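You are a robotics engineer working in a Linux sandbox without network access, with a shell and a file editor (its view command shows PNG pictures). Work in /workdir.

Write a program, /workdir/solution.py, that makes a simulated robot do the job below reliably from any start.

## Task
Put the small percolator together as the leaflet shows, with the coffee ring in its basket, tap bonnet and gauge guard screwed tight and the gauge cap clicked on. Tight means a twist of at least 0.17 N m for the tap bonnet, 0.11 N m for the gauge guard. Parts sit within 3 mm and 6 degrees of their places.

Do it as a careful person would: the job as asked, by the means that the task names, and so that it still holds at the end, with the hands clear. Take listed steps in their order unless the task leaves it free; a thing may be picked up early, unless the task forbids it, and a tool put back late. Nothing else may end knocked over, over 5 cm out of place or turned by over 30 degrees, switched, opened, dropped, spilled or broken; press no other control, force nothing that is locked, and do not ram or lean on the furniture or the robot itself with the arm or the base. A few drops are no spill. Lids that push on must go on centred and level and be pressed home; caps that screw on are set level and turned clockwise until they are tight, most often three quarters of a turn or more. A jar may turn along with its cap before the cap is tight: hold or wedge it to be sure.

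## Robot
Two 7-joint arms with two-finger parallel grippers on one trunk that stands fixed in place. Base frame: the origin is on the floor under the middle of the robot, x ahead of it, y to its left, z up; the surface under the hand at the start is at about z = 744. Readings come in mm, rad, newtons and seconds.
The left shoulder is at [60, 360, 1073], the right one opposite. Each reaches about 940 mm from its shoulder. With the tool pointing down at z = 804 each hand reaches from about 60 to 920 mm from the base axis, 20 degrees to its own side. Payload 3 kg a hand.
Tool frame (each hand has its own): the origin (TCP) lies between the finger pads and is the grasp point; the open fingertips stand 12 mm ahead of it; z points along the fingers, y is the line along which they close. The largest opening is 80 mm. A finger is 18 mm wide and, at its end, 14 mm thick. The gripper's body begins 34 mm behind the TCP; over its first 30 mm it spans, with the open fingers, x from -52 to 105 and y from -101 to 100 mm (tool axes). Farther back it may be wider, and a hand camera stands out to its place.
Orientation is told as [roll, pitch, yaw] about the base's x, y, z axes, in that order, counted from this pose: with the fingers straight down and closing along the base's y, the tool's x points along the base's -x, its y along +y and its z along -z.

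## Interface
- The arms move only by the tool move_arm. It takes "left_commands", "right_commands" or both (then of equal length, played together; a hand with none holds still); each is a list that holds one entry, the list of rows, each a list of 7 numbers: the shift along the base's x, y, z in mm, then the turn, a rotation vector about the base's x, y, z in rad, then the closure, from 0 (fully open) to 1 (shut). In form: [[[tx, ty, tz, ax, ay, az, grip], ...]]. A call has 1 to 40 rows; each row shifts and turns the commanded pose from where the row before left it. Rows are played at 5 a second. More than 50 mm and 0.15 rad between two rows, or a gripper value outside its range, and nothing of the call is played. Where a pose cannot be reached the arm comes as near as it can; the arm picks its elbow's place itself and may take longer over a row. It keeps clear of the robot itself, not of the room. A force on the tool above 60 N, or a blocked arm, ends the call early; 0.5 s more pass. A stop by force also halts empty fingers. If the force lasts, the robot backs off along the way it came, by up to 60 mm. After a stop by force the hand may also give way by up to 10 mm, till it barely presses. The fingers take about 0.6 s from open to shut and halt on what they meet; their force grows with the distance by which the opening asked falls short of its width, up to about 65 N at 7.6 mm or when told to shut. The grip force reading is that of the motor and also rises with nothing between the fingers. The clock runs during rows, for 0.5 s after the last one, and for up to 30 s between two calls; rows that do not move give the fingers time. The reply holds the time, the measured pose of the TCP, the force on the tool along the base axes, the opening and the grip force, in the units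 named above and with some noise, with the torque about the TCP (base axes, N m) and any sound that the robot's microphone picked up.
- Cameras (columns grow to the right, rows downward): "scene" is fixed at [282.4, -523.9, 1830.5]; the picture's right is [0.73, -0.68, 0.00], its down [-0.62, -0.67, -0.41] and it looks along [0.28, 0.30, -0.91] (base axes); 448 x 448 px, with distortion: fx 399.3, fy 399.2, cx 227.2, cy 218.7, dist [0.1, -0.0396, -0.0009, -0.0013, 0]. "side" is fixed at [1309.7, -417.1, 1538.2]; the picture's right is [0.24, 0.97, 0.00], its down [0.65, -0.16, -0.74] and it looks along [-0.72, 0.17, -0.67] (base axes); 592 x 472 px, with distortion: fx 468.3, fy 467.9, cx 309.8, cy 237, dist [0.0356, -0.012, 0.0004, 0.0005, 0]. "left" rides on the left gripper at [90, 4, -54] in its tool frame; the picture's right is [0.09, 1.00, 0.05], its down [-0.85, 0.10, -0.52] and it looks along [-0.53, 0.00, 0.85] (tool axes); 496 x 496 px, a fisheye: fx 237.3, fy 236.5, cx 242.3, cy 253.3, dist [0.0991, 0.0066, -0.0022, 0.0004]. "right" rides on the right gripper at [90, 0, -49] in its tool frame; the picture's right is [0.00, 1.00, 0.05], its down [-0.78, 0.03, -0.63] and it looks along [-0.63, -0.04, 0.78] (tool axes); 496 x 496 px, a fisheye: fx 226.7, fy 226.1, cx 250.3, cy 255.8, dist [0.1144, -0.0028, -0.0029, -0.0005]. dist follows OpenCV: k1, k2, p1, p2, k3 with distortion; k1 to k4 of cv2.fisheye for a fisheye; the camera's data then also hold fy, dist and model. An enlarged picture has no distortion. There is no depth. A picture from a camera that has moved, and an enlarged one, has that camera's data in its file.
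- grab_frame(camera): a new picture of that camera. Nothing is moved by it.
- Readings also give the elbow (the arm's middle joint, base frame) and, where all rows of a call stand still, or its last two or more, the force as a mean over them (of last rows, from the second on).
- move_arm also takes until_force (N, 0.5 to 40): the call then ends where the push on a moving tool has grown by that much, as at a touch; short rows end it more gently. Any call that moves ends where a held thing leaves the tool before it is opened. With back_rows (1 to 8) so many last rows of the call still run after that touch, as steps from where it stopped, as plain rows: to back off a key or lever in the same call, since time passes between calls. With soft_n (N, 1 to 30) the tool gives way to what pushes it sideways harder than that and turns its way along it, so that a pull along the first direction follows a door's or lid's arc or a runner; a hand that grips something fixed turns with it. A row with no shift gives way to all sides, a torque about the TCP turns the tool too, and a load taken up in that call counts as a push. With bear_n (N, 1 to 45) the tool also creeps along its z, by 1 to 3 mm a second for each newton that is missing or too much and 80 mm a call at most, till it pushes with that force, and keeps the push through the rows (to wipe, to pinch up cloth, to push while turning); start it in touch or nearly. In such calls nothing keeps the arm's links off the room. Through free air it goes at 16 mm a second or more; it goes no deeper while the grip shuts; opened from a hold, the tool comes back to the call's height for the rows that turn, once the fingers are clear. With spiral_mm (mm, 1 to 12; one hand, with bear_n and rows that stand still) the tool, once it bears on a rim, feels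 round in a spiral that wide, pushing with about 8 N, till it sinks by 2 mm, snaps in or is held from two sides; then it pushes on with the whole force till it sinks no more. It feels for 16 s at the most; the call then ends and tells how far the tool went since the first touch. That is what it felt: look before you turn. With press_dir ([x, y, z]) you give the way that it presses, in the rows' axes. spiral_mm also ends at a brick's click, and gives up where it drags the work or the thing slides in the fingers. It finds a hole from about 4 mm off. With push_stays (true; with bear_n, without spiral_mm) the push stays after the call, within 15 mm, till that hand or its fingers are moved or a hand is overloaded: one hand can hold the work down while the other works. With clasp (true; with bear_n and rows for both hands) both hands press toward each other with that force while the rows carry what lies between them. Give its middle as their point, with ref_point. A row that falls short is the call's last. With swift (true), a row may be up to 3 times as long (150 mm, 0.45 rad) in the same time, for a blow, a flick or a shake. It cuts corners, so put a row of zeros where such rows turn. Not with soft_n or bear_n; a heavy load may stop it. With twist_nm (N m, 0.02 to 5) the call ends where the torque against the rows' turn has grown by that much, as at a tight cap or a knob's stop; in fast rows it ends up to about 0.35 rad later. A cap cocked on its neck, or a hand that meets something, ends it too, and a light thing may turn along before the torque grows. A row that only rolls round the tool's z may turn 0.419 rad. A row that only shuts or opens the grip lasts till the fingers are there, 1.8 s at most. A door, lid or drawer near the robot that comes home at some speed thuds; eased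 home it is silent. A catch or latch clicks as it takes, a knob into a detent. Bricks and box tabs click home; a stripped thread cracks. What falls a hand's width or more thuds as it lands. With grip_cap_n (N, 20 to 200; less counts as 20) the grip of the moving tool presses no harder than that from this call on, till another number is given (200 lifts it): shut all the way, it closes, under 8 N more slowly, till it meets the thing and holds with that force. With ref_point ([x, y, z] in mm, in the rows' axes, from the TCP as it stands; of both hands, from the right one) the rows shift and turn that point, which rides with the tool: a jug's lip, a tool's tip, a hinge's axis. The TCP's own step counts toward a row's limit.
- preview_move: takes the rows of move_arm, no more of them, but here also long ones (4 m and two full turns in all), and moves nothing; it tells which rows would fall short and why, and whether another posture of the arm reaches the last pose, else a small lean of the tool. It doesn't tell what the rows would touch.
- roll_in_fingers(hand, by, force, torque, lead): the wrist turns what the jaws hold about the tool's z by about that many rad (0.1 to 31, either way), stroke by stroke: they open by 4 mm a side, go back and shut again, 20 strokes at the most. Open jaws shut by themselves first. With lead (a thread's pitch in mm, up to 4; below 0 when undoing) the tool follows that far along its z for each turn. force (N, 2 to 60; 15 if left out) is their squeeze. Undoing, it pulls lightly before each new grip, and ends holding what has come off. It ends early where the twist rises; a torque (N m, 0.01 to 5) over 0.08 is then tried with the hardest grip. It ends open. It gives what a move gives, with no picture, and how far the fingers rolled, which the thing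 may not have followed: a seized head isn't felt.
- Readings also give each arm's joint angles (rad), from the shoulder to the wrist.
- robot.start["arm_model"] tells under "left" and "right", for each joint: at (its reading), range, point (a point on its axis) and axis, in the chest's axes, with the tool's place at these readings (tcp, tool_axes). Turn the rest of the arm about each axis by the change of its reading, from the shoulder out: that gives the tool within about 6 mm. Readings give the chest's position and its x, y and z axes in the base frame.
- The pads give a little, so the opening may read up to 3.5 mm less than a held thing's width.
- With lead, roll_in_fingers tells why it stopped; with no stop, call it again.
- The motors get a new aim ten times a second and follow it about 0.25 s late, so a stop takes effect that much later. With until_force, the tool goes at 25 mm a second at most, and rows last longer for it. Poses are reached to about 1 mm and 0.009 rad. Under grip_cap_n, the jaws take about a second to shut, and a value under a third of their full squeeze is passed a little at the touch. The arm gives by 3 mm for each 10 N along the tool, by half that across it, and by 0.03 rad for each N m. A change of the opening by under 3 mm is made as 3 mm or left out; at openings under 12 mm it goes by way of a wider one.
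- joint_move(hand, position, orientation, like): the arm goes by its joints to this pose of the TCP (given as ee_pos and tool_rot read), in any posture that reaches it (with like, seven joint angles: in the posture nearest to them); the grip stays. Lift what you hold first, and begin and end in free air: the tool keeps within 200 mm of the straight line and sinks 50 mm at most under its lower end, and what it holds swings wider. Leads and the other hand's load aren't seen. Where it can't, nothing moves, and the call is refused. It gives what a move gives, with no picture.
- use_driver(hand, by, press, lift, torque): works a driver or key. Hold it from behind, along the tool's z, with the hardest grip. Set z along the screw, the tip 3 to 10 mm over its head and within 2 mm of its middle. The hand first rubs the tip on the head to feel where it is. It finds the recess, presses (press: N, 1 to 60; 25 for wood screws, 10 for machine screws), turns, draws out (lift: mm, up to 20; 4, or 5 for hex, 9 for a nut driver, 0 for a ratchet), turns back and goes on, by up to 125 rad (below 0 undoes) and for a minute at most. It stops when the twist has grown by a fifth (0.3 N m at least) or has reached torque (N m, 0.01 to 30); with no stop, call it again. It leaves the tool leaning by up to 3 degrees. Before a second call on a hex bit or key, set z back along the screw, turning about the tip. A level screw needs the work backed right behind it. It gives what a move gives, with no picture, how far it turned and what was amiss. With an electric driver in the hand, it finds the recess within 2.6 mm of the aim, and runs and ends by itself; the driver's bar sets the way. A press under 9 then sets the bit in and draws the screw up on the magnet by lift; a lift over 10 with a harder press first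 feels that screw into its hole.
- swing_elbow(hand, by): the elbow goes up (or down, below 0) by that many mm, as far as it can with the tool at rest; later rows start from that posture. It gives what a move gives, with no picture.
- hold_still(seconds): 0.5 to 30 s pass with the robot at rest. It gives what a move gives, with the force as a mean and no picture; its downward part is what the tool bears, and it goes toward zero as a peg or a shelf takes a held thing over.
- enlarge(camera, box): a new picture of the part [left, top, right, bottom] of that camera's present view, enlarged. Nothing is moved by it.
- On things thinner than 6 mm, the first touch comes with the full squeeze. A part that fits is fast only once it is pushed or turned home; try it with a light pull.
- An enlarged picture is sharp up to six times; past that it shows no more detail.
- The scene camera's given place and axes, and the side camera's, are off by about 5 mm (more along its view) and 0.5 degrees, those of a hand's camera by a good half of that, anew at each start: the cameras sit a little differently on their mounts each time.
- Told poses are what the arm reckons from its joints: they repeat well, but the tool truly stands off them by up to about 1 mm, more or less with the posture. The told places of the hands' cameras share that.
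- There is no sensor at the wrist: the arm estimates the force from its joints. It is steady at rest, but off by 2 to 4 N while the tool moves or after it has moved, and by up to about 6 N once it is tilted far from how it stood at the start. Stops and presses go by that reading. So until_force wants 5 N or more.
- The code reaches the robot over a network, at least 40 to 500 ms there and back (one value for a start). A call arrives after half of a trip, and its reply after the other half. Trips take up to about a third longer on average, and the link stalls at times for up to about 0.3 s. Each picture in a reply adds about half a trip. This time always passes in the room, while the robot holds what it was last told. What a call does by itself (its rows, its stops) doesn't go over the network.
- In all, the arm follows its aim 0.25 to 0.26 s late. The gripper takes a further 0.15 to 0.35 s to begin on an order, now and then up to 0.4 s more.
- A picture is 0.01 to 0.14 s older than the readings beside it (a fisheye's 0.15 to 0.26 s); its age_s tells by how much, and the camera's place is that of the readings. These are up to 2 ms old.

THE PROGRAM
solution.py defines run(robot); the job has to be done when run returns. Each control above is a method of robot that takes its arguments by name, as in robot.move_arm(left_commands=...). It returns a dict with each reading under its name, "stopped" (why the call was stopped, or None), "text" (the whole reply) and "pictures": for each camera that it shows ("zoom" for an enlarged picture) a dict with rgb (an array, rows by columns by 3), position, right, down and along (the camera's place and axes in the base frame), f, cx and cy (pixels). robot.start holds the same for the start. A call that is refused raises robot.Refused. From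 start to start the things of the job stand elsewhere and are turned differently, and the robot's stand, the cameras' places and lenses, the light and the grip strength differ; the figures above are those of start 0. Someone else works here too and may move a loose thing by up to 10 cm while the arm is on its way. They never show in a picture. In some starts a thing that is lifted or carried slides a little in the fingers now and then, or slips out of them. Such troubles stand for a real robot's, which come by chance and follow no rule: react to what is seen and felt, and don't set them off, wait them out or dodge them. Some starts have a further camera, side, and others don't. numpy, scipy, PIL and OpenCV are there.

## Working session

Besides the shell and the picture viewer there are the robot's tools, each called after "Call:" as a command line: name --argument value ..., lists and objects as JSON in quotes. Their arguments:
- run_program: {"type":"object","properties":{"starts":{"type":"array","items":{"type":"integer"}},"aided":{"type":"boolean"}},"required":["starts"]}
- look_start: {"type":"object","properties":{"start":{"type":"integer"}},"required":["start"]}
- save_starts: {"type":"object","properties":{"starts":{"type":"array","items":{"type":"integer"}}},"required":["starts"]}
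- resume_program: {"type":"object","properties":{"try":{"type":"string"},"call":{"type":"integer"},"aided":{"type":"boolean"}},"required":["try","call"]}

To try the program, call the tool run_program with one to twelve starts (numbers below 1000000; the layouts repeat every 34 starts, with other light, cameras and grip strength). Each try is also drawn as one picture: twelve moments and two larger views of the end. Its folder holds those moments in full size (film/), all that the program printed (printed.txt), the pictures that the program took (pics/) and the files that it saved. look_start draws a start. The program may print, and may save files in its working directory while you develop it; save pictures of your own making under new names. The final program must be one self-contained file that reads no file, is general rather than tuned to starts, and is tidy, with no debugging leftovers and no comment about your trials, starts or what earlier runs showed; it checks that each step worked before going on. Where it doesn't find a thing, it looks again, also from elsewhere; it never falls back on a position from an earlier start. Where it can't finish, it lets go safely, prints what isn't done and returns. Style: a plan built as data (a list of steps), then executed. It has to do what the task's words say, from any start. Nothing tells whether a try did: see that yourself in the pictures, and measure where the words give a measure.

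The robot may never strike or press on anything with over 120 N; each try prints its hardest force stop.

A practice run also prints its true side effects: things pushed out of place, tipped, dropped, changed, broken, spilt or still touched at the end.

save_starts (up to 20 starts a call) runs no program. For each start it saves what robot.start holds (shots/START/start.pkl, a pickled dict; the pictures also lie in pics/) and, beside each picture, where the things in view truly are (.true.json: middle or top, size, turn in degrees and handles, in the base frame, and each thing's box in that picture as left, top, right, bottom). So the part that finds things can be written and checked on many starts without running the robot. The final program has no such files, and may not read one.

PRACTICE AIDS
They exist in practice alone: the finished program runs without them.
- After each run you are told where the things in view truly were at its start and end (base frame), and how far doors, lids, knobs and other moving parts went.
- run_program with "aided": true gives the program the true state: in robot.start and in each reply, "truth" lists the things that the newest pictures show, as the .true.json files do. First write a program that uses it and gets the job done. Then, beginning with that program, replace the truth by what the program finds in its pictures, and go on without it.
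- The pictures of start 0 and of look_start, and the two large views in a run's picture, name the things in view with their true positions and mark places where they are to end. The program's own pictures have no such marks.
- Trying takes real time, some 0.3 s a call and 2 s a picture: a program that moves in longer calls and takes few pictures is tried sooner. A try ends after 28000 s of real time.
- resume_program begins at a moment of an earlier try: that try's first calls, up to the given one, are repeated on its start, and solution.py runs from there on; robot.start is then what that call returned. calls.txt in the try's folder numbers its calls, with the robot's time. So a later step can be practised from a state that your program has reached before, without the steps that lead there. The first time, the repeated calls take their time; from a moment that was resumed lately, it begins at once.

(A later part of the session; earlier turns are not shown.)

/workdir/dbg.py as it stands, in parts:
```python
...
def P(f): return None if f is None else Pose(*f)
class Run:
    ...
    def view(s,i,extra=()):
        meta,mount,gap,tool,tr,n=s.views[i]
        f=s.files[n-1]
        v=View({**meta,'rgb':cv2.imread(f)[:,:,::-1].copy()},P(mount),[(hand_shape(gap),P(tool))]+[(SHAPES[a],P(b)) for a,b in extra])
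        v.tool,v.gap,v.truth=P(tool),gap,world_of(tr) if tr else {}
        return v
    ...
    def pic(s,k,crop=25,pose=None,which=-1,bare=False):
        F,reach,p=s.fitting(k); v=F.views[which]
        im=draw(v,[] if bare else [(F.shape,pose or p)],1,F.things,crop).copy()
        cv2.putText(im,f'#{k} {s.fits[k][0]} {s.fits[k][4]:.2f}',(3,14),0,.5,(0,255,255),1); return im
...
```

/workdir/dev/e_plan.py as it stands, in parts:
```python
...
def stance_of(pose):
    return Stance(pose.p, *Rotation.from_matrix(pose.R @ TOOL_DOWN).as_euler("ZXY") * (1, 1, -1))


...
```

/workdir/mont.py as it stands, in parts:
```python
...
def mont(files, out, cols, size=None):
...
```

```bash
cd /workdir && for s in 54 42; do sed -n '/STEP screw bonnet/,$p' runs/019_start$s/log.txt | cut -c1-130 | head -22; done; cat dev/b_kin.py | sed -n '/def unwrap/,/def posture/p'
```

```text
 172  244 STEP screw bonnet 0.17
 173  247   travel left [590.17 -97.82 924.41] [-10.   0.  28.]
 175  250     centre bonnet m 0.59 s 1.00 d [-0.  -0.2 -0.3] lean 0.0 err [-0.1  0.5  0.2] #91
 175  250    TRUE [ 0.25 -0.61 94.  ] tilt 1 yaw 177.0 pot [ 673.94 -201.15  739.  ] -141.0
 177  254     centre bonnet m 0.59 s 1.00 d [ 1.  0. -1.] lean 0.0 err [0.9 0.5 0.1] #92
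 177  254    TRUE [ 0.25 -0.61 93.  ] tilt 0 yaw 177.0 pot [ 673.94 -201.15  739.  ] -141.0
 179  261   stroke 80 grip 0 F [-3.3  3.6 11. ] T 0.26 twist 0.04
 180  261     centre bonnet m 0.66 s 0.89 d [ 0.3 -0.9 -0.5] lean 0.0 err [-0.1  0.1 -0.3] #93
 180  261    TRUE [ 0.25 -0.61 93.  ] tilt 0 yaw 97.0 pot [ 673.94 -201.15  739.  ] -141.0
 182  264     centre bonnet m 0.51 s 0.89 d [-0.   0.3  0.4] lean 0.0 err [0.1 0.4 0. ] #94
 182  264    TRUE [ 0.25 -0.61 93.  ] tilt 0 yaw 172.0 pot [ 673.94 -201.15  739.  ] -141.0
 185  272   stroke 80 grip 0 F [-6.9  6.2 21.5] T 0.11 twist -0.11
 186  272     centre bonnet m 0.67 s 0.89 d [ 0.2 -0.1 -0.4] lean 0.0 err [-0.1  0.1 -0.4] #95
 186  272    TRUE [ 0.25 -0.61 93.  ] tilt 0 yaw 95.0 pot [ 673.94 -201.15  739.  ] -141.0
 188  275     centre bonnet m 0.52 s 0.90 d [0.  0.1 0.3] lean 0.0 err [ 0.1  0.2 -0.1] #96
 188  275    TRUE [ 0.25 -0.61 93.  ] tilt 0 yaw 175.0 pot [ 673.94 -201.15  739.  ] -141.0
 191  283   stroke 80 grip 0 F [-10.   13.9  32.3] T 0.06 twist -0.02
 192  283     centre bonnet m 0.65 s 0.89 d [-0.1  0.3 -0.2] lean 0.0 err [-0.3  0.5 -0.3] #97
 192  283    TRUE [ 0.25 -0.61 93.  ] tilt 0 yaw 95.0 pot [ 673.94 -201.15  739.  ] -141.0
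 194  286     centre bonnet m 0.51 s 0.90 d [ 0.  -0.1  0.2] lean 0.0 err [ 0.4  0.3 -0.1] #98
 194  286    TRUE [ 0.25 -0.61 93.  ] tilt 0 yaw 173.0 pot [ 673.94 -201.15  739.  ] -141.0
 197  294   stroke 80 grip 0 F [-15.5  14.1  40.1] T 0.08 twist -0.08
 147  201 STEP screw bonnet 0.17
 148  204   travel right [ 531.69 -170.26  927.31] [85.  0. 28.]
 150  206     centre bonnet m 0.68 s 1.00 d [-0.4 -0.2  0. ] lean 0.0 err [ 0.3 -0.2  0.2] #99
 150  206    TRUE [ 1.05  0.39 94.  ] tilt 0 yaw -2.0 pot [626.5 -77.2 741. ] -46.0
 152  211     centre bonnet m 0.68 s 1.00 d [ 0.2  0.1 -0.1] lean 0.0 err [ 0.4 -0.1  0.2] #100
 152  211    TRUE [ 1.05  0.39 94.  ] tilt 0 yaw -2.0 pot [626.5 -77.2 741. ] -46.0
 154  217   stroke 80 grip 0 F [-2.4 -0.9  0.2] T 0.11 twist 0.05
 155  217     centre bonnet m 0.64 s 0.88 d [ 0.2  0.3 -0.8] lean 0.0 err [0.3 0.7 0.4] #101
 155  217    TRUE [ 0.35 -0.33 93.  ] tilt 0 yaw -83.0 pot [626.5 -78.2 741. ] -46.0
 157  220     centre bonnet m 0.54 s 0.88 d [-0.1  0.7  0.5] lean 0.0 err [ 0.6  0.5 -0.2] #102
 157  220    TRUE [ 0.35 -0.33 94.  ] tilt 0 yaw -11.0 pot [626.5 -78.2 741. ] -46.0
 160  227   stroke 80 grip 0 F [-0.2 -0.2  0. ] T 0.12 twist -0.02
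 163  234   stroke 80 grip 0 F [-0.6 -1.7  0. ] T 0.13 twist -0.01
 166  242   stroke 80 grip 0 F [-1.8 -3.3 -3.2] T 0.12 twist -0.03
 167  242     centre bonnet m 0.65 s 0.90 d [ 0.2 -0.2 -0.4] lean 0.0 err [-0.1  1.5  0.5] #103
 167  242    TRUE [ 0.33  1.08 93.  ] tilt 0 yaw -90.0 pot [625.5 -78.2 741. ] -46.0
 169  245     centre bonnet m 0.52 s 0.89 d [-0.1  0.4  0.4] lean 0.0 err [ 1.3  0.7 -0.2] #104
 169  245    TRUE [ 0.33  1.08 94.  ] tilt 0 yaw -17.0 pot [625.5 -78.2 741. ] -46.0
 172  252   stroke 80 grip 0 F [-0.2 -3.4  0.1] T 0.09 twist 0.0
 173  252     centre bonnet m 0.63 s 0.89 d [-0.1  0.2 -0.2] lean 0.0 err [0.4 1.5 0.6] #105
 173  252    TRUE [ 1.05  0.39 93.  ] tilt 0 yaw -97.0 pot [625.5 -78.2 741. ] -46.0
 175  255     centre bonnet m 0.56 s 0.89 d [-0.3  0.3  0.3] lean 0.0 err [ 1.3  0.2 -0.2] #106
    def unwrap(self, p, yaw):
        """The yaw among its equals that the last joint can take at p."""
        middle = heading(p - self.shoulder) - self.sense * (self.low[6] + self.high[6]) / 2
        return middle + wrap(yaw - middle)

    def posture(self, p, angles):
```

```bash
cd /workdir && CROP=80 SIZE=280 python3 dbg.py 019_start42:100,101,102,103; sed -n '150,162p' runs/019_start42/calls.txt; python3 -c "
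from dbg import *
r=Run('019_start42'); print([(i,r.views[i][2]) for i in r.views if 148<i<176])
for i in r.views:
    if 148<i<176: s=stance_of(P(r.views[i][3])); print(i,s.p,np.degrees(s.angles))
"
```

```text
150 206.7 s enlarge
151 210.7 s move_arm
152 211.1 s enlarge
153 216.0 s move_arm
154 217.1 s move_arm
155 217.5 s enlarge
156 219.8 s move_arm
157 220.2 s enlarge
158 221.5 s move_arm
159 225.6 s move_arm
160 226.9 s move_arm
161 228.9 s move_arm
162 233.0 s move_arm
[(150, 47), (152, 47), (155, 43), (157, 43), (167, 43), (169, 43), (173, 42), (175, 42)]
150 [ 530.85 -170.87  927.28] [84.87 -0.16 27.88]
152 [ 530.97 -170.77  853.7 ] [84.86 -0.17 27.89]
155 [ 530.28 -168.73  853.44] [ 4.83 -0.02 27.85]
157 [ 530.31 -170.26  853.89] [85.12 -0.03 27.87]
167 [ 529.8  -168.93  853.16] [ 4.49 -0.2  28.15]
169 [ 531.52 -169.72  855.26] [84.89 -0.1  28.32]
173 [ 530.74 -167.78  854.9 ] [ 4.8  -0.1  28.29]
175 [ 530.7  -169.66  855.44] [85.01 -0.01 27.9 ]
```

View /workdir/v/dbg.png

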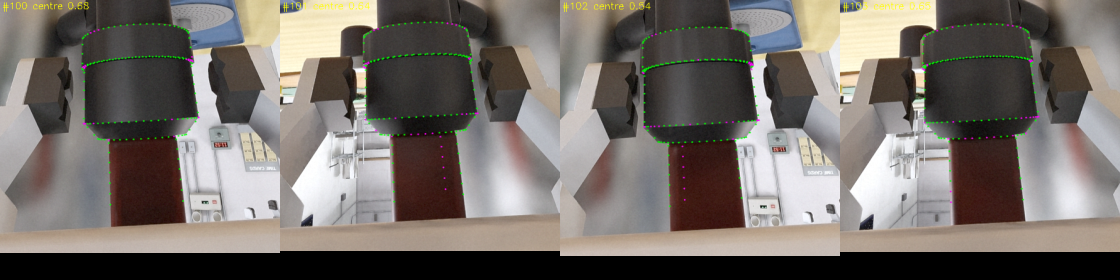

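```bash
cd /workdir && grep -rhoE "[^;:]*; the commanded pose[^|]{0,140}" runs/*/printed.txt runs/*/log.txt 2>/dev/null | sed 's/[0-9.]\+/N/g' | cut -c1-220 | sort | uniq -c | sort -rn | head -12; grep -rhiE "short|reach" runs/00*/printed.txt runs/01[0-5]*/printed.txt runs/01[0-5]*/log.txt 2>/dev/null | cut -c1-250 | head -5
```

```text
     25  the force on the tool changed by as much as was asked; the commanded pose now l
     24  the force on the tool changed by as much as was asked; the commanded pose now 
     10  the force on the tool changed by as much as was asked; the commanded pose now lies on the row's line, as far along as the tool got"]
      2  the force on the tool passed its limit at N N (the readings are from after the stop); the commanded pose is now the measured one)
      2  the force on the tool changed by as much as was asked; the commanded pose now li
      1  the held thing left the tool; the commanded pose is now the measured one)
      1  the held thing left the tool; the commanded pose is now the measured one
      1  the force on the tool passed its limit at N N (the readings are from after the stop); the commanded pose is now the measured one)N Not done: screw bonnet, fit gauge guard, screw gauge guard, fit sight tube, fit gauge ca
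      1  the force on the tool passed its limit at N N (the readings are from after the stop); the commanded pose is now the measured one']
      1  the force on the tool passed its limit at N N (the readings are from after the stop); the commanded pose is now the measured one foot  gap N gf N F [-N -N -N] T [ N  -N  N] ['stops so far: N, the hardest at N N', 'stopp
      1  the force on the tool changed by as much as was asked; the commanded pose now lies on the row's line, as far along as the tool got foot [Ne-N Ne-N Ne+N] gap N gf N F [-N  N  N] T [-N 
      1  the force on the tool changed by as much as was asked; the commanded pose now lies on the row's line, as far along as the tool got foot [Ne-N Ne-N Ne+N] gap N gf N F [-N   N  N] T [-N 
{'stopped': None, 'text': 'right hand would fall short: row 2 (row 2: the arm is stretched; short by 278.0 mm and 0.0 rad; no clear posture reaches the last pose from here)', 'right hand would fall short': 'row 2 (row 2: the arm is stretched; short b
```

```bash
cd /workdir && for s in 42 37 47 54; do echo == $s; sed '/STEP screw bonnet/,$d' runs/019_start$s/log.txt | grep "STEP\|TROUBLE\|BLOCK\|NOT\|FIND\|pressed\|lowered\| off\|RELAY" | cut -c1-110; done
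```

```text
== 42
   0    0 STEP survey
  36   37 STEP fit lid
  58   75   lowered to 218.1 floor 215.0 off [-0.23 -0.18] F [-0.4  0.1  0.1]
  60   78   pressed 16 to 218.01 F [-2.  -1.6 14.2] gap 33.5
  65   82   off [-0.18 -0.27 -0.07] 0.06
  65   82 STEP fit seat cup
  85  113   lowered to 89.38 floor 71.5 off [ 0.88 -0.46] F [-0.4  0.9  0.8]
  87  116   pressed 16 to 76.64 F [-1.4  1.3 10.2] gap 4.3
  89  119   pressed 26 to 72.85 F [-8.2 -0.5 25.6] gap 3.9
  93  123   off [ 0.14  0.53 -0.09] 0.21
  93  123 STEP fit tap spring
 117  160   lowered to 91.73 floor 92.29 off [ 0.02 -0.74] F [0.8 0.7 1.3]
 121  163   off [-0.63  1.12 -0.77] 0.02
 121  163 STEP fit bonnet
 143  197   lowered to 92.78 floor 90.9 off [-0.3  -0.07] F [-0.8 -0.1  1.7]
 147  201   off [-0.49 -0.07 -0.43] 0.38
== 37
   0    0 STEP survey
  48   43 FIND gauge guard [ 550.95 -576.32  746.12] 300
  51   62 STEP fit lid
  69   93   lowered to 218.22 floor 215.0 off [0.44 0.08] F [ 2.  -1.4  3.1]
  71   97   pressed 16 to 218.21 F [ 0.6 -2.2 15.6] gap 33.0
  76  101   off [-1.27 -1.11  0.28] 0.11
  76  101 STEP fit seat cup
  89  125   TROUBLE the seat cup is not seen in the fingers
 118  169   lowered to 89.44 floor 71.5 off [ 0.35 -0.16] F [ 0.1  0.7 -0.5]
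 120  172   pressed 16 to 85.08 F [-0.9  3.9 14.8] gap 3.8
 122  175   pressed 26 to 73.09 F [-5.4  7.1 25.2] gap 3.8
 126  180   off [-0.02  0.06 -0.13] 0.23
 126  180 STEP fit tap spring
 133  188  plan left RELAY [-105.    0.   -8.] [-105.    0.   -8.] 8.11
 139  205  plan left RELAY [-105.    0.   -8.] [-105.    0.   -8.] 6.62
 177  283   lowered to 97.34 floor 96.99 off [0.32 0.51] F [ 1.3 -1.9  2.9]
 181  287   off [-0.21 -0.09  0.21] 0.46
 181  287 STEP fit bonnet
 181  287  plan right RELAY [33.  0.  0.] [30. -0.  2.] 4.14
 189  303  plan right RELAY [32.  0.  0.] [15. -0.  3.] 1.57
 234  402   lowered to 92.76 floor 90.9 off [-0.51 -0.38] F [0.6 1.7 6.1]
 238  407   off [-0.38  0.18 -0.22] 0.39
== 47
   0    0 STEP survey
  59   60 FIND coffee ring [ 707.25 -415.47  736.61] 300
  72   85 FIND bonnet [524.21 149.7  737.83] 300
  76  108 STEP fit lid
  96  154   lowered to 217.87 floor 215.0 off [ 1.25 -0.14] F [ 0.1 -1.3  2.6]
  98  158   pressed 16 to 217.79 F [ 1.   0.6 13.9] gap 32.9
 103  163   off [-1.38 -0.63 -0.03] 0.1
 103  163 STEP fit seat cup
 112  183  plan left RELAY [0. 0. 0.] [0. 0. 0.] 3.09
 117  193  plan left RELAY [-0.  0.  0.] [0. 0. 0.] 0.12
 150  255   lowered to 90.08 floor 71.5 off [-0.93 -0.56] F [-0.9  1.4  1.7]
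 152  259   pressed 16 to 82.68 F [-2.8  3.4 12.6] gap 4.4
 154  263   pressed 26 to 72.1 F [-8.4  9.5 26.1] gap 4.1
 158  268   off [ 0.12  0.48 -0.29] 0.17
 158  268 STEP fit tap spring
 182  312   lowered to 95.21 floor 95.29 off [-0.12 -0.5 ] F [-1.8  2.1  0. ]
 186  317   off [-0.62  1.56 -0.18] 0.28
 186  317 STEP fit bonnet
 215  391   lowered to 92.73 floor 90.9 off [-0.    0.41] F [2.3 1.4 1.6]
 219  396   off [-0.26 -0.13 -0.08] 0.55
== 54
   0    0 STEP survey
  38   43 FIND tap spring [672.62  86.77 738.96] 300
  41   51 STEP fit lid
  63   88   lowered to 222.52 floor 215.0 off [ 0.75 -1.11] F [-0.3  2.1 -0.2]
  64   88   BLOCKED 222.67
  74  102   lowered to 219.03 floor 215.0 off [ 0.05 -0.38] F [ 0.4 -0.4 -1.9]
  76  105   pressed 16 to 218.95 F [-2.1 -0.1 13.7] gap 33.0
  78  108   pressed 26 to 218.95 F [-5.3 -1.4 24.8] gap 32.8
  80  111   pressed 35 to 218.85 F [-8.1 -2.8 32.1] gap 32.8
  82  114   pressed 44 to 218.65 F [-9.5 -2.5 42.3] gap 32.6
  87  119   off [-0.58 -0.51  1.15] 0.25
  87  119 STEP fit seat cup
 108  155   lowered to 93.06 floor 71.5 off [0.34 1.06] F [-0.3 -1.5  0.3]
 110  158   pressed 16 to 87.37 F [-3.1  3.2 15.8] gap 4.2
 112  161   pressed 26 to 82.67 F [-8.3  6.3 24.1] gap 3.5
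 114  165   pressed 35 to 63.73 F [-6.3  4.  26.1] gap 3.5
 118  169   off [-0.07  0.08  1.24] 0.25
 118  169 STEP fit tap spring
 140  202   lowered to 96.82 floor 95.31 off [-0.22  0.44] F [-0.4 -1.3 -0.2]
 144  206   off [-0.12 -0.23  2.78] 0.27
 144  206 STEP fit bonnet
 168  240   lowered to 94.1 floor 90.9 off [ 0.42 -0.2 ] F [-0.3 -0.5 -0.2]
 172  244   off [-0.45 -0.1   0.69] 0.11
```

```bash
cd /workdir && awk '$1>=104 && $1<=119' runs/019_start54/log.txt | grep -v "travel\|>" | cut -c1-120;  awk '$1>=84 && $1<=92' runs/019_start37/log.txt | cut -c1-120; awk '$1>=56 && $1<=65' runs/019_start54/log.txt | grep -v "travel\|>" | cut -c1-120; python3 - <<'EOF'
from dbg import *
r=Run('019_start54'); ims=[r.view(i).rgb[:,:,::-1] for i in (111,113,115)]
r=Run('019_start37'); k=[k for k,f in enumerate(r.fits) if f[:2]==('held','seat cup')][0]
mont(ims+[r.pic(k,80)],'v/dbg.png',4,(280,280))
EOF
```

```text
 105  148     pot percolator m 0.60 s 0.94 d [0.2 0.8 1.9] lean 0.0 err [-0.8  1.   0.3] #50
 107  151     held seat cup m 0.56 s 1.00 d [-0.3 -0.8 -2.3] lean 2.0 err [-0.6  0.9  0.2] #51
 107  151     pot percolator m 0.59 s 0.53 d [-0.1 -0.   0. ] lean 0.0 err [-0.8  1.   0.3] #52
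 108  155   lowered to 93.06 floor 71.5 off [0.34 1.06] F [-0.3 -1.5  0.3]
 109  155     held seat cup m 0.63 s 0.94 d [ 0.3 -0.1 -0.1] lean 0.3 err [-0.4  0.2  0.2] #53
 109  155    TRUE [ 0.4  -2.01 93.  ] tilt 1 yaw -12.0 pot [ 673.94 -201.15  739.  ] -141.0
 110  158   pressed 16 to 87.37 F [-3.1  3.2 15.8] gap 4.2
 111  158    TRUE [-0.38 -1.39 88.  ] tilt 1 yaw -12.0 pot [ 673.94 -201.15  739.  ] -141.0
 112  161   pressed 26 to 82.67 F [-8.3  6.3 24.1] gap 3.5
 113  161    TRUE [-1.79 -1.53 87.  ] tilt 6 yaw -11.0 pot [ 670.94 -198.15  735.  ] -141.0
 114  165   pressed 35 to 63.73 F [-6.3  4.  26.1] gap 3.5
 115  165    TRUE [-6.15 -0.57 75.  ] tilt 23 yaw -5.0 pot [ 666.94 -192.15  730.  ] -141.0
 118  169     pot percolator m 0.67 s 0.48 d [-0.4 -0.5 -0. ] lean 0.0 err [-1.2  0.6  0.3] #54
 118  169     inspect seat cup m 0.35 s 0.34 d [-0.  -0.1  1.2] lean 0.3 err [-0.8  1.6  0.6] #55
 118  169   off [-0.07  0.08  1.24] 0.25
 118  169    TRUE [-0.53  0.02 75.  ] tilt 6 yaw -7.0 pot [ 673.94 -201.15  739.  ] -141.0
 118  169 STEP fit tap spring
 118  169  plan left direct [ 0.  0. 22.] [-45.   0.  22.] 9.91
  84  117     examine tap spring m 0.74 s 0.93 d [ 0.4 -0.4 -0.2] lean 0.0 err [ 0.1  0.  -0.3] #48
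  85  117     refine seat cup m 0.81 s 0.50 d [ 1.  -0.2 -0.2] lean 0.0 err [0.2 0.4 0.4] #49
  85  117  plan left direct [-90.   0.  22.] [-45.  -0.  22.] 8.21
  87  122     at seat cup m 0.80 s 0.48 d [ 0.3 -0.  -0.2] lean 0.0 err [-0.1  0.2  0.2] #50
  88  125   shut gap 3.4 miss [-0.17 -1.06 -0.03]
  89  125     held seat cup m 0.25 s 0.22 d [ 0.5 -0.1  0.3] lean 0.4 err [ 0.4 -0.6 -0.9] #51
  89  125   TROUBLE the seat cup is not seen in the fingers
  90  127   travel left [577.38 -41.22 839.  ] [-30.  -0.  22.]
  57   80     held lid m 0.61 s 0.92 d [ 0.  -0.  -0.1] lean 0.3 err [-0.4 -0.5  0.5] #32
  59   80     pot percolator m 0.66 s 0.47 d [-0.3 -0.2 -1.7] lean 0.0 err [-1.3 -0.1 -1.8] #33
  62   85     held lid m 0.62 s 0.92 d [-0.1 -0.  -0.3] lean 0.3 err [ 0.  -0.5  0.2] #34
  62   85     pot percolator m 0.70 s 0.47 d [ 0.  -0.  -0.2] lean 0.0 err [-1.3 -0.1 -1.9] #35
  63   88   lowered to 222.52 floor 215.0 off [ 0.75 -1.11] F [-0.3  2.1 -0.2]
  64   88     held lid m 0.62 s 0.92 d [ 0.6 -0.2  0.1] lean 1.9 err [-0.9 -0.5 -0. ] #36
  64   88    TRUE [ -1.33  -0.29 220.5 ] tilt 2 yaw 50.0 pot [ 673.94 -201.15  739.  ] -141.0
  64   88   BLOCKED 222.67
```

View /workdir/v/dbg.png

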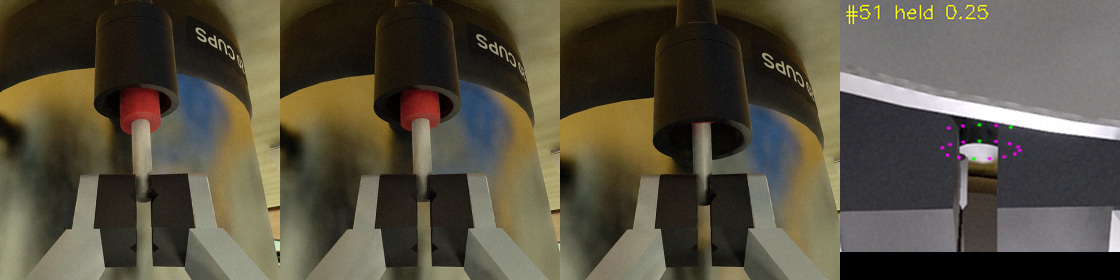

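```bash
cd /workdir && cat dev/b_kin.py t7.py
```

```text
# ---------------------------------------------------------------- kinematics

class Chain:
    """One arm's joints; all methods work on many postures at once."""

    def __init__(self, start, side):
        model, axes = start["arm_model"][side], np.array(start["chest axes"])
        chest = Pose(np.array(start["chest position"]), axes.T)
        self.at = np.array(model["at"])
        self.low, self.high = np.array(model["range"]).T
        self.points = chest.out(np.array(model["point"]))
        self.axes = unit(np.array(model["axis"]) @ axes)
        tool_axes = Rotation.from_matrix(np.array(model["tool_axes"]).T).as_matrix()
        self.tool = chest @ Pose(np.array(model["tcp"]), tool_axes)
        self.shoulder = self.points[0]
        self.sense = np.sign(self.axes[0, 2])

    def forward(self, q):
        """The tool's place and axes, and each joint's point and axis."""
        R, shift = np.tile(np.eye(3), (len(q), 1, 1)), np.zeros((len(q), 3))
        points, axes = [], []
        for point, axis, angle in zip(self.points, self.axes, (q - self.at).T):
            points.append(R @ point + shift)
            axes.append(R @ axis)
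            K = np.cross(np.eye(3), axis)
            R = R @ (np.eye(3) + np.multiply.outer(np.sin(angle), K)
                     + np.multiply.outer(1 - np.cos(angle), K @ K))
            shift = points[-1] - R @ point
        return R @ self.tool.p + shift, R @ self.tool.R, np.stack(points, 1), np.stack(axes, 1)

    def solve(self, p, R, q, rounds, straighten=0.0):
        """Postures for the poses, by least steps from q, and by how many mm each misses."""
        for _ in range(rounds):
            at, axes_now, points, axes = self.forward(q)
            error = np.c_[(p - at) / 300, rotvec(R @ axes_now.transpose(0, 2, 1))]
            miss = 300 * norm(error)
            error *= np.minimum(1, 120 / (miss + 1e-9))[:, None]
            Jt = np.concatenate([np.cross(axes, at[:, None] - points) / 300, axes], 2)
            J = Jt.transpose(0, 2, 1)
            pull = -straighten * q * (np.arange(7) == 2)
            step = np.linalg.solve(J @ Jt + 2e-3 * np.eye(6), (error - apply(J, pull))[..., None])
            q = np.clip(q + pull + (Jt @ step)[..., 0], self.low, self.high)
        return q, miss

    def unwrap(self, p, yaw):
        """The yaw among its equals that the last joint can take at p."""
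        middle = heading(p - self.shoulder) - self.sense * (self.low[6] + self.high[6]) / 2
        return middle + wrap(yaw - middle)

    def posture(self, p, angles):
        """Postures with the elbow up for these poses, and the least room left to a limit."""
        bearing = heading(p - self.shoulder)
        q = np.tile(vec(0, 0.4, 0, 1.9, 0, 0.9, 0), (len(p), 1))
        q[:, 0], q[:, 6] = self.sense * bearing, self.sense * (bearing - self.unwrap(p, angles[:, 0]))
        q, miss = self.solve(p, attitude(angles), q, 22, straighten=0.5)
        return q, np.where(miss < 2, self.slack(q), -1.0)

    def slack(self, q):
        stretched = q[:, 3] - 0.6
        return np.minimum(np.minimum(q - self.low, self.high - q).min(1), stretched)

    def underside(self, q):
        """Points under the wrist, the forearm and the elbow."""
        _, _, points, axes = self.forward(q)
        wrist, across = points[:, 5], axes[:, 5]
        back = axes[:, 4] * np.sign(np.sum(axes[:, 4] * (points[:, 3] - wrist), 1))[:, None]
        balls = [(wrist + along * back + aside * across, radius) for along, aside, radius in (
            (0, 0, 55), (0, 75, 52), (0, -75, 52), (75, 80, 38), (75, -80, 38), (140, 60, 40),
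            (140, -60, 40), (220, 0, 60), (300, 0, 62), (380, 0, 62))]
        balls.append((points[:, 3], 70))
        rim = np.r_[[-UP], 0.8 * level(np.arange(6) * pi / 3) - 0.6 * UP]
        return np.concatenate([centre[:, None] + radius * rim for centre, radius in balls], 1)


from lib import *
from types import SimpleNamespace as NS
for n in map(int,sys.argv[1:]):
    S=load(f'shots/{n}/start.pkl'); W=world(n); z=W[POT].p[2]
    sc=Scene(z); sc.poses=W
    H={h:NS(chain=Chain(S,h),aim=toolpose(S,h),side=h) for h in('left','right')}
    P=Planner(list(H.values()),sc); t0=time.time(); o=[]
    for s in PARTS.values():
        txt=s.name.split()[-1][:4]+' '
        try:
            for k in range(3):
                m=P.move(s); then=m.put.pose@m.take.pose.inverse()@W[s.name]
                txt+='%s%d%s/%.1f'%(m.hand.side[0]+("~%d~"%np.degrees(m.take.roll) if m.take.roll else ""),round(np.degrees(m.take.tilt)),'>%d'%np.degrees(m.put.tilt) if W[s.name].lean>.3 else '',m.take.cost+m.put.cost)
                if m.direct:
                    if then.p[2]-z-s.rest>3: txt+='/%d'%(then.p[2]-z-s.rest)
                    break
                W[s.name]=then; txt+=' RELAY '
        except Trouble: txt+='NONE'
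        W[s.name]=sc.seat(s,s.home); sc.seated.append(s.name)
        if s.thread:
            h,st,a=P.sweep(s); txt+=' [%s%d %d]'%(h.side[0],np.degrees(st.tilt),np.degrees(a)+.5)
        if "spri" in txt or "bonn" in txt or "RELAY" in txt or "NONE" in txt: o.append(txt)
    print(n,*o,'%.0fs'%(time.time()-t0),flush=True)
```

View /workdir/runs/019_start42/film.png

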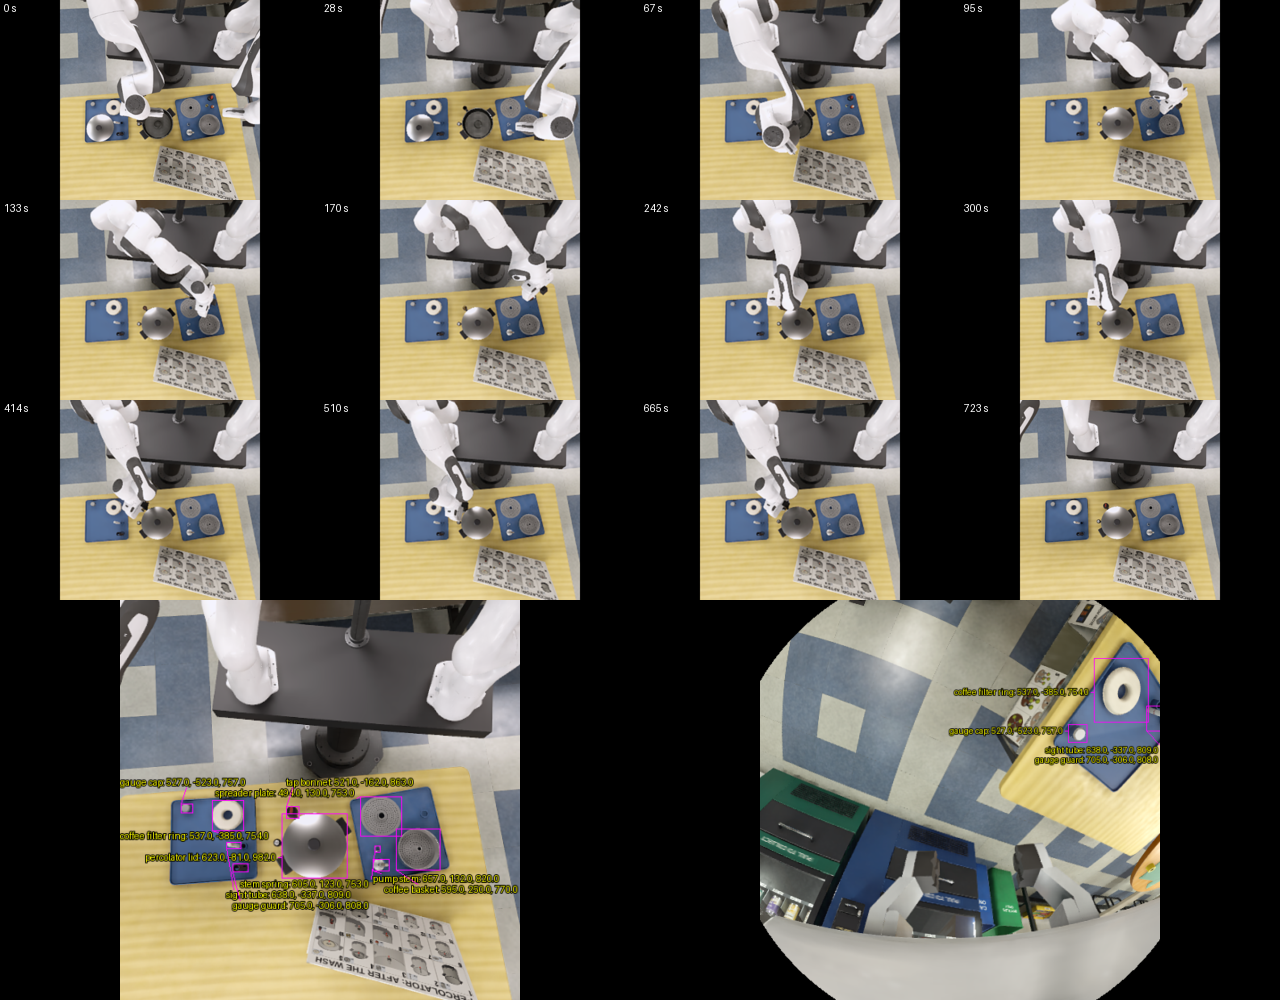

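```bash
cd /workdir && ls && ls dev && wc -l dev/*.py && cat mk.sh && cat t7.py
```

```text
__pycache__
cal1.pkl
cal1.py
cal2.pkl
cal2.py
dbg.py
dev
dev_old1
dims.py
ed.py
lib.py
mk.sh
mkworlds.py
mont.py
pics
rect.py
runs
shots
solution.py
start0
t1.py
t10.py
t11.py
t12.py
t13.py
t14.py
t15.py
t16.py
t17.py
t18.py
t19.py
t2.py
t20.py
t21.py
t22.py
t23.py
t24.py
t25.py
t26.py
t3.py
t4.py
t5.py
t6.py
t7.py
t8.py
t9.py
tr.py
v
worlds.pkl
a_geom.py
b_kin.py
base0.py
c_parts.py
c_shapes.py
c_shapes_old.py
c_things.py
d_hand.py
d_vision.py
e1.py
e2.py
e3.py
e4.py
e5.py
e_plan.py
f_arm.py
g_exp.py
g_scene.py
h_exp.py
h_planner.py
i_scout.py
j_job.py
x1.py
x2.py
x3.py
x4.py
z_debug.py
   137 dev/a_geom.py
    75 dev/b_kin.py
    46 dev/base0.py
    44 dev/c_parts.py
   172 dev/c_shapes.py
    58 dev/c_shapes_old.py
    89 dev/c_things.py
    27 dev/d_hand.py
   215 dev/d_vision.py
    16 dev/e1.py
    51 dev/e2.py
    17 dev/e3.py
    13 dev/e4.py
    26 dev/e5.py
   151 dev/e_plan.py
   173 dev/f_arm.py
    98 dev/g_exp.py
   139 dev/g_scene.py
   117 dev/h_exp.py
   159 dev/h_planner.py
   157 dev/i_scout.py
   370 dev/j_job.py
    25 dev/x1.py
    40 dev/x2.py
     1 dev/x3.py
     1 dev/x4.py
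    70 dev/z_debug.py
  2487 total
cd /workdir/dev
F="a_geom.py b_kin.py c_shapes.py c_things.py c_parts.py d_vision.py d_hand.py e_plan.py g_scene.py h_planner.py f_arm.py i_scout.py j_job.py"
if [ "$1" = final ]; then cat $F | grep -v '#D$' > ../solution.py; else cat $F z_debug.py "$@" > ../solution.py; fi
python -c "import ast;ast.parse(open('../solution.py').read())" && wc -l ../solution.py; python -m pyflakes ../solution.py 2>/dev/null | head
from lib import *
from types import SimpleNamespace as NS
for n in map(int,sys.argv[1:]):
    S=load(f'shots/{n}/start.pkl'); W=world(n); z=W[POT].p[2]
    sc=Scene(z); sc.poses=W
    H={h:NS(chain=Chain(S,h),aim=toolpose(S,h),side=h) for h in('left','right')}
    P=Planner(list(H.values()),sc); t0=time.time(); o=[]
    for s in PARTS.values():
        txt=s.name.split()[-1][:4]+' '
        if s.seat is not AXIS or os.environ.get('ALL'):
          try:
            for k in range(3):
                m=P.move(s); then=m.put.pose@m.take.pose.inverse()@W[s.name]
                txt+='%s%d%s/%.1f'%(m.hand.side[0]+("~%d~"%np.degrees(m.take.roll) if m.take.roll else ""),round(np.degrees(m.take.tilt)),'>%d'%np.degrees(m.put.tilt) if W[s.name].lean>.3 else '',m.take.cost+m.put.cost)
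                if m.direct:
                    if then.p[2]-z-s.rest>3: txt+='/%d'%(then.p[2]-z-s.rest)
                    break
                W[s.name]=then; txt+=' RELAY '
          except Trouble: txt+='NONE'
        if s.push and s.seat is not AXIS:
            b=NS(chain=m.hand.chain,aim=m.put.pose,joints=m.hand.chain.posture(m.put.p[None],m.put.angles[None])[0]); h=[x for x in H.values() if x is not m.hand][0]
            be=0.85*np.sign(h.chain.shoulder[1]); h.stance=Stance(vec(*(h.chain.shoulder+400*level(be))[:2],z+HIGH),be)
            w=P.brace(h,b); txt+=' {%s}'%('NOBRACE' if not w else '%.1f z%d top%d'%(w[-1].cost,w[-1].p[2]-z,max(x.p[2] for x in w)-z))
        W[s.name]=sc.seat(s,s.home); sc.seated.append(s.name)
        if s.thread:
            h,st,a=P.sweep(s); txt+=' [%s%d %d]'%(h.side[0],np.degrees(st.tilt),np.degrees(a)+.5)
        if "{" in txt or "bonn" in txt or "RELAY" in txt or "NONE" in txt: o.append(txt)
    print(n,*o,'%.0fs'%(time.time()-t0),flush=True)
```

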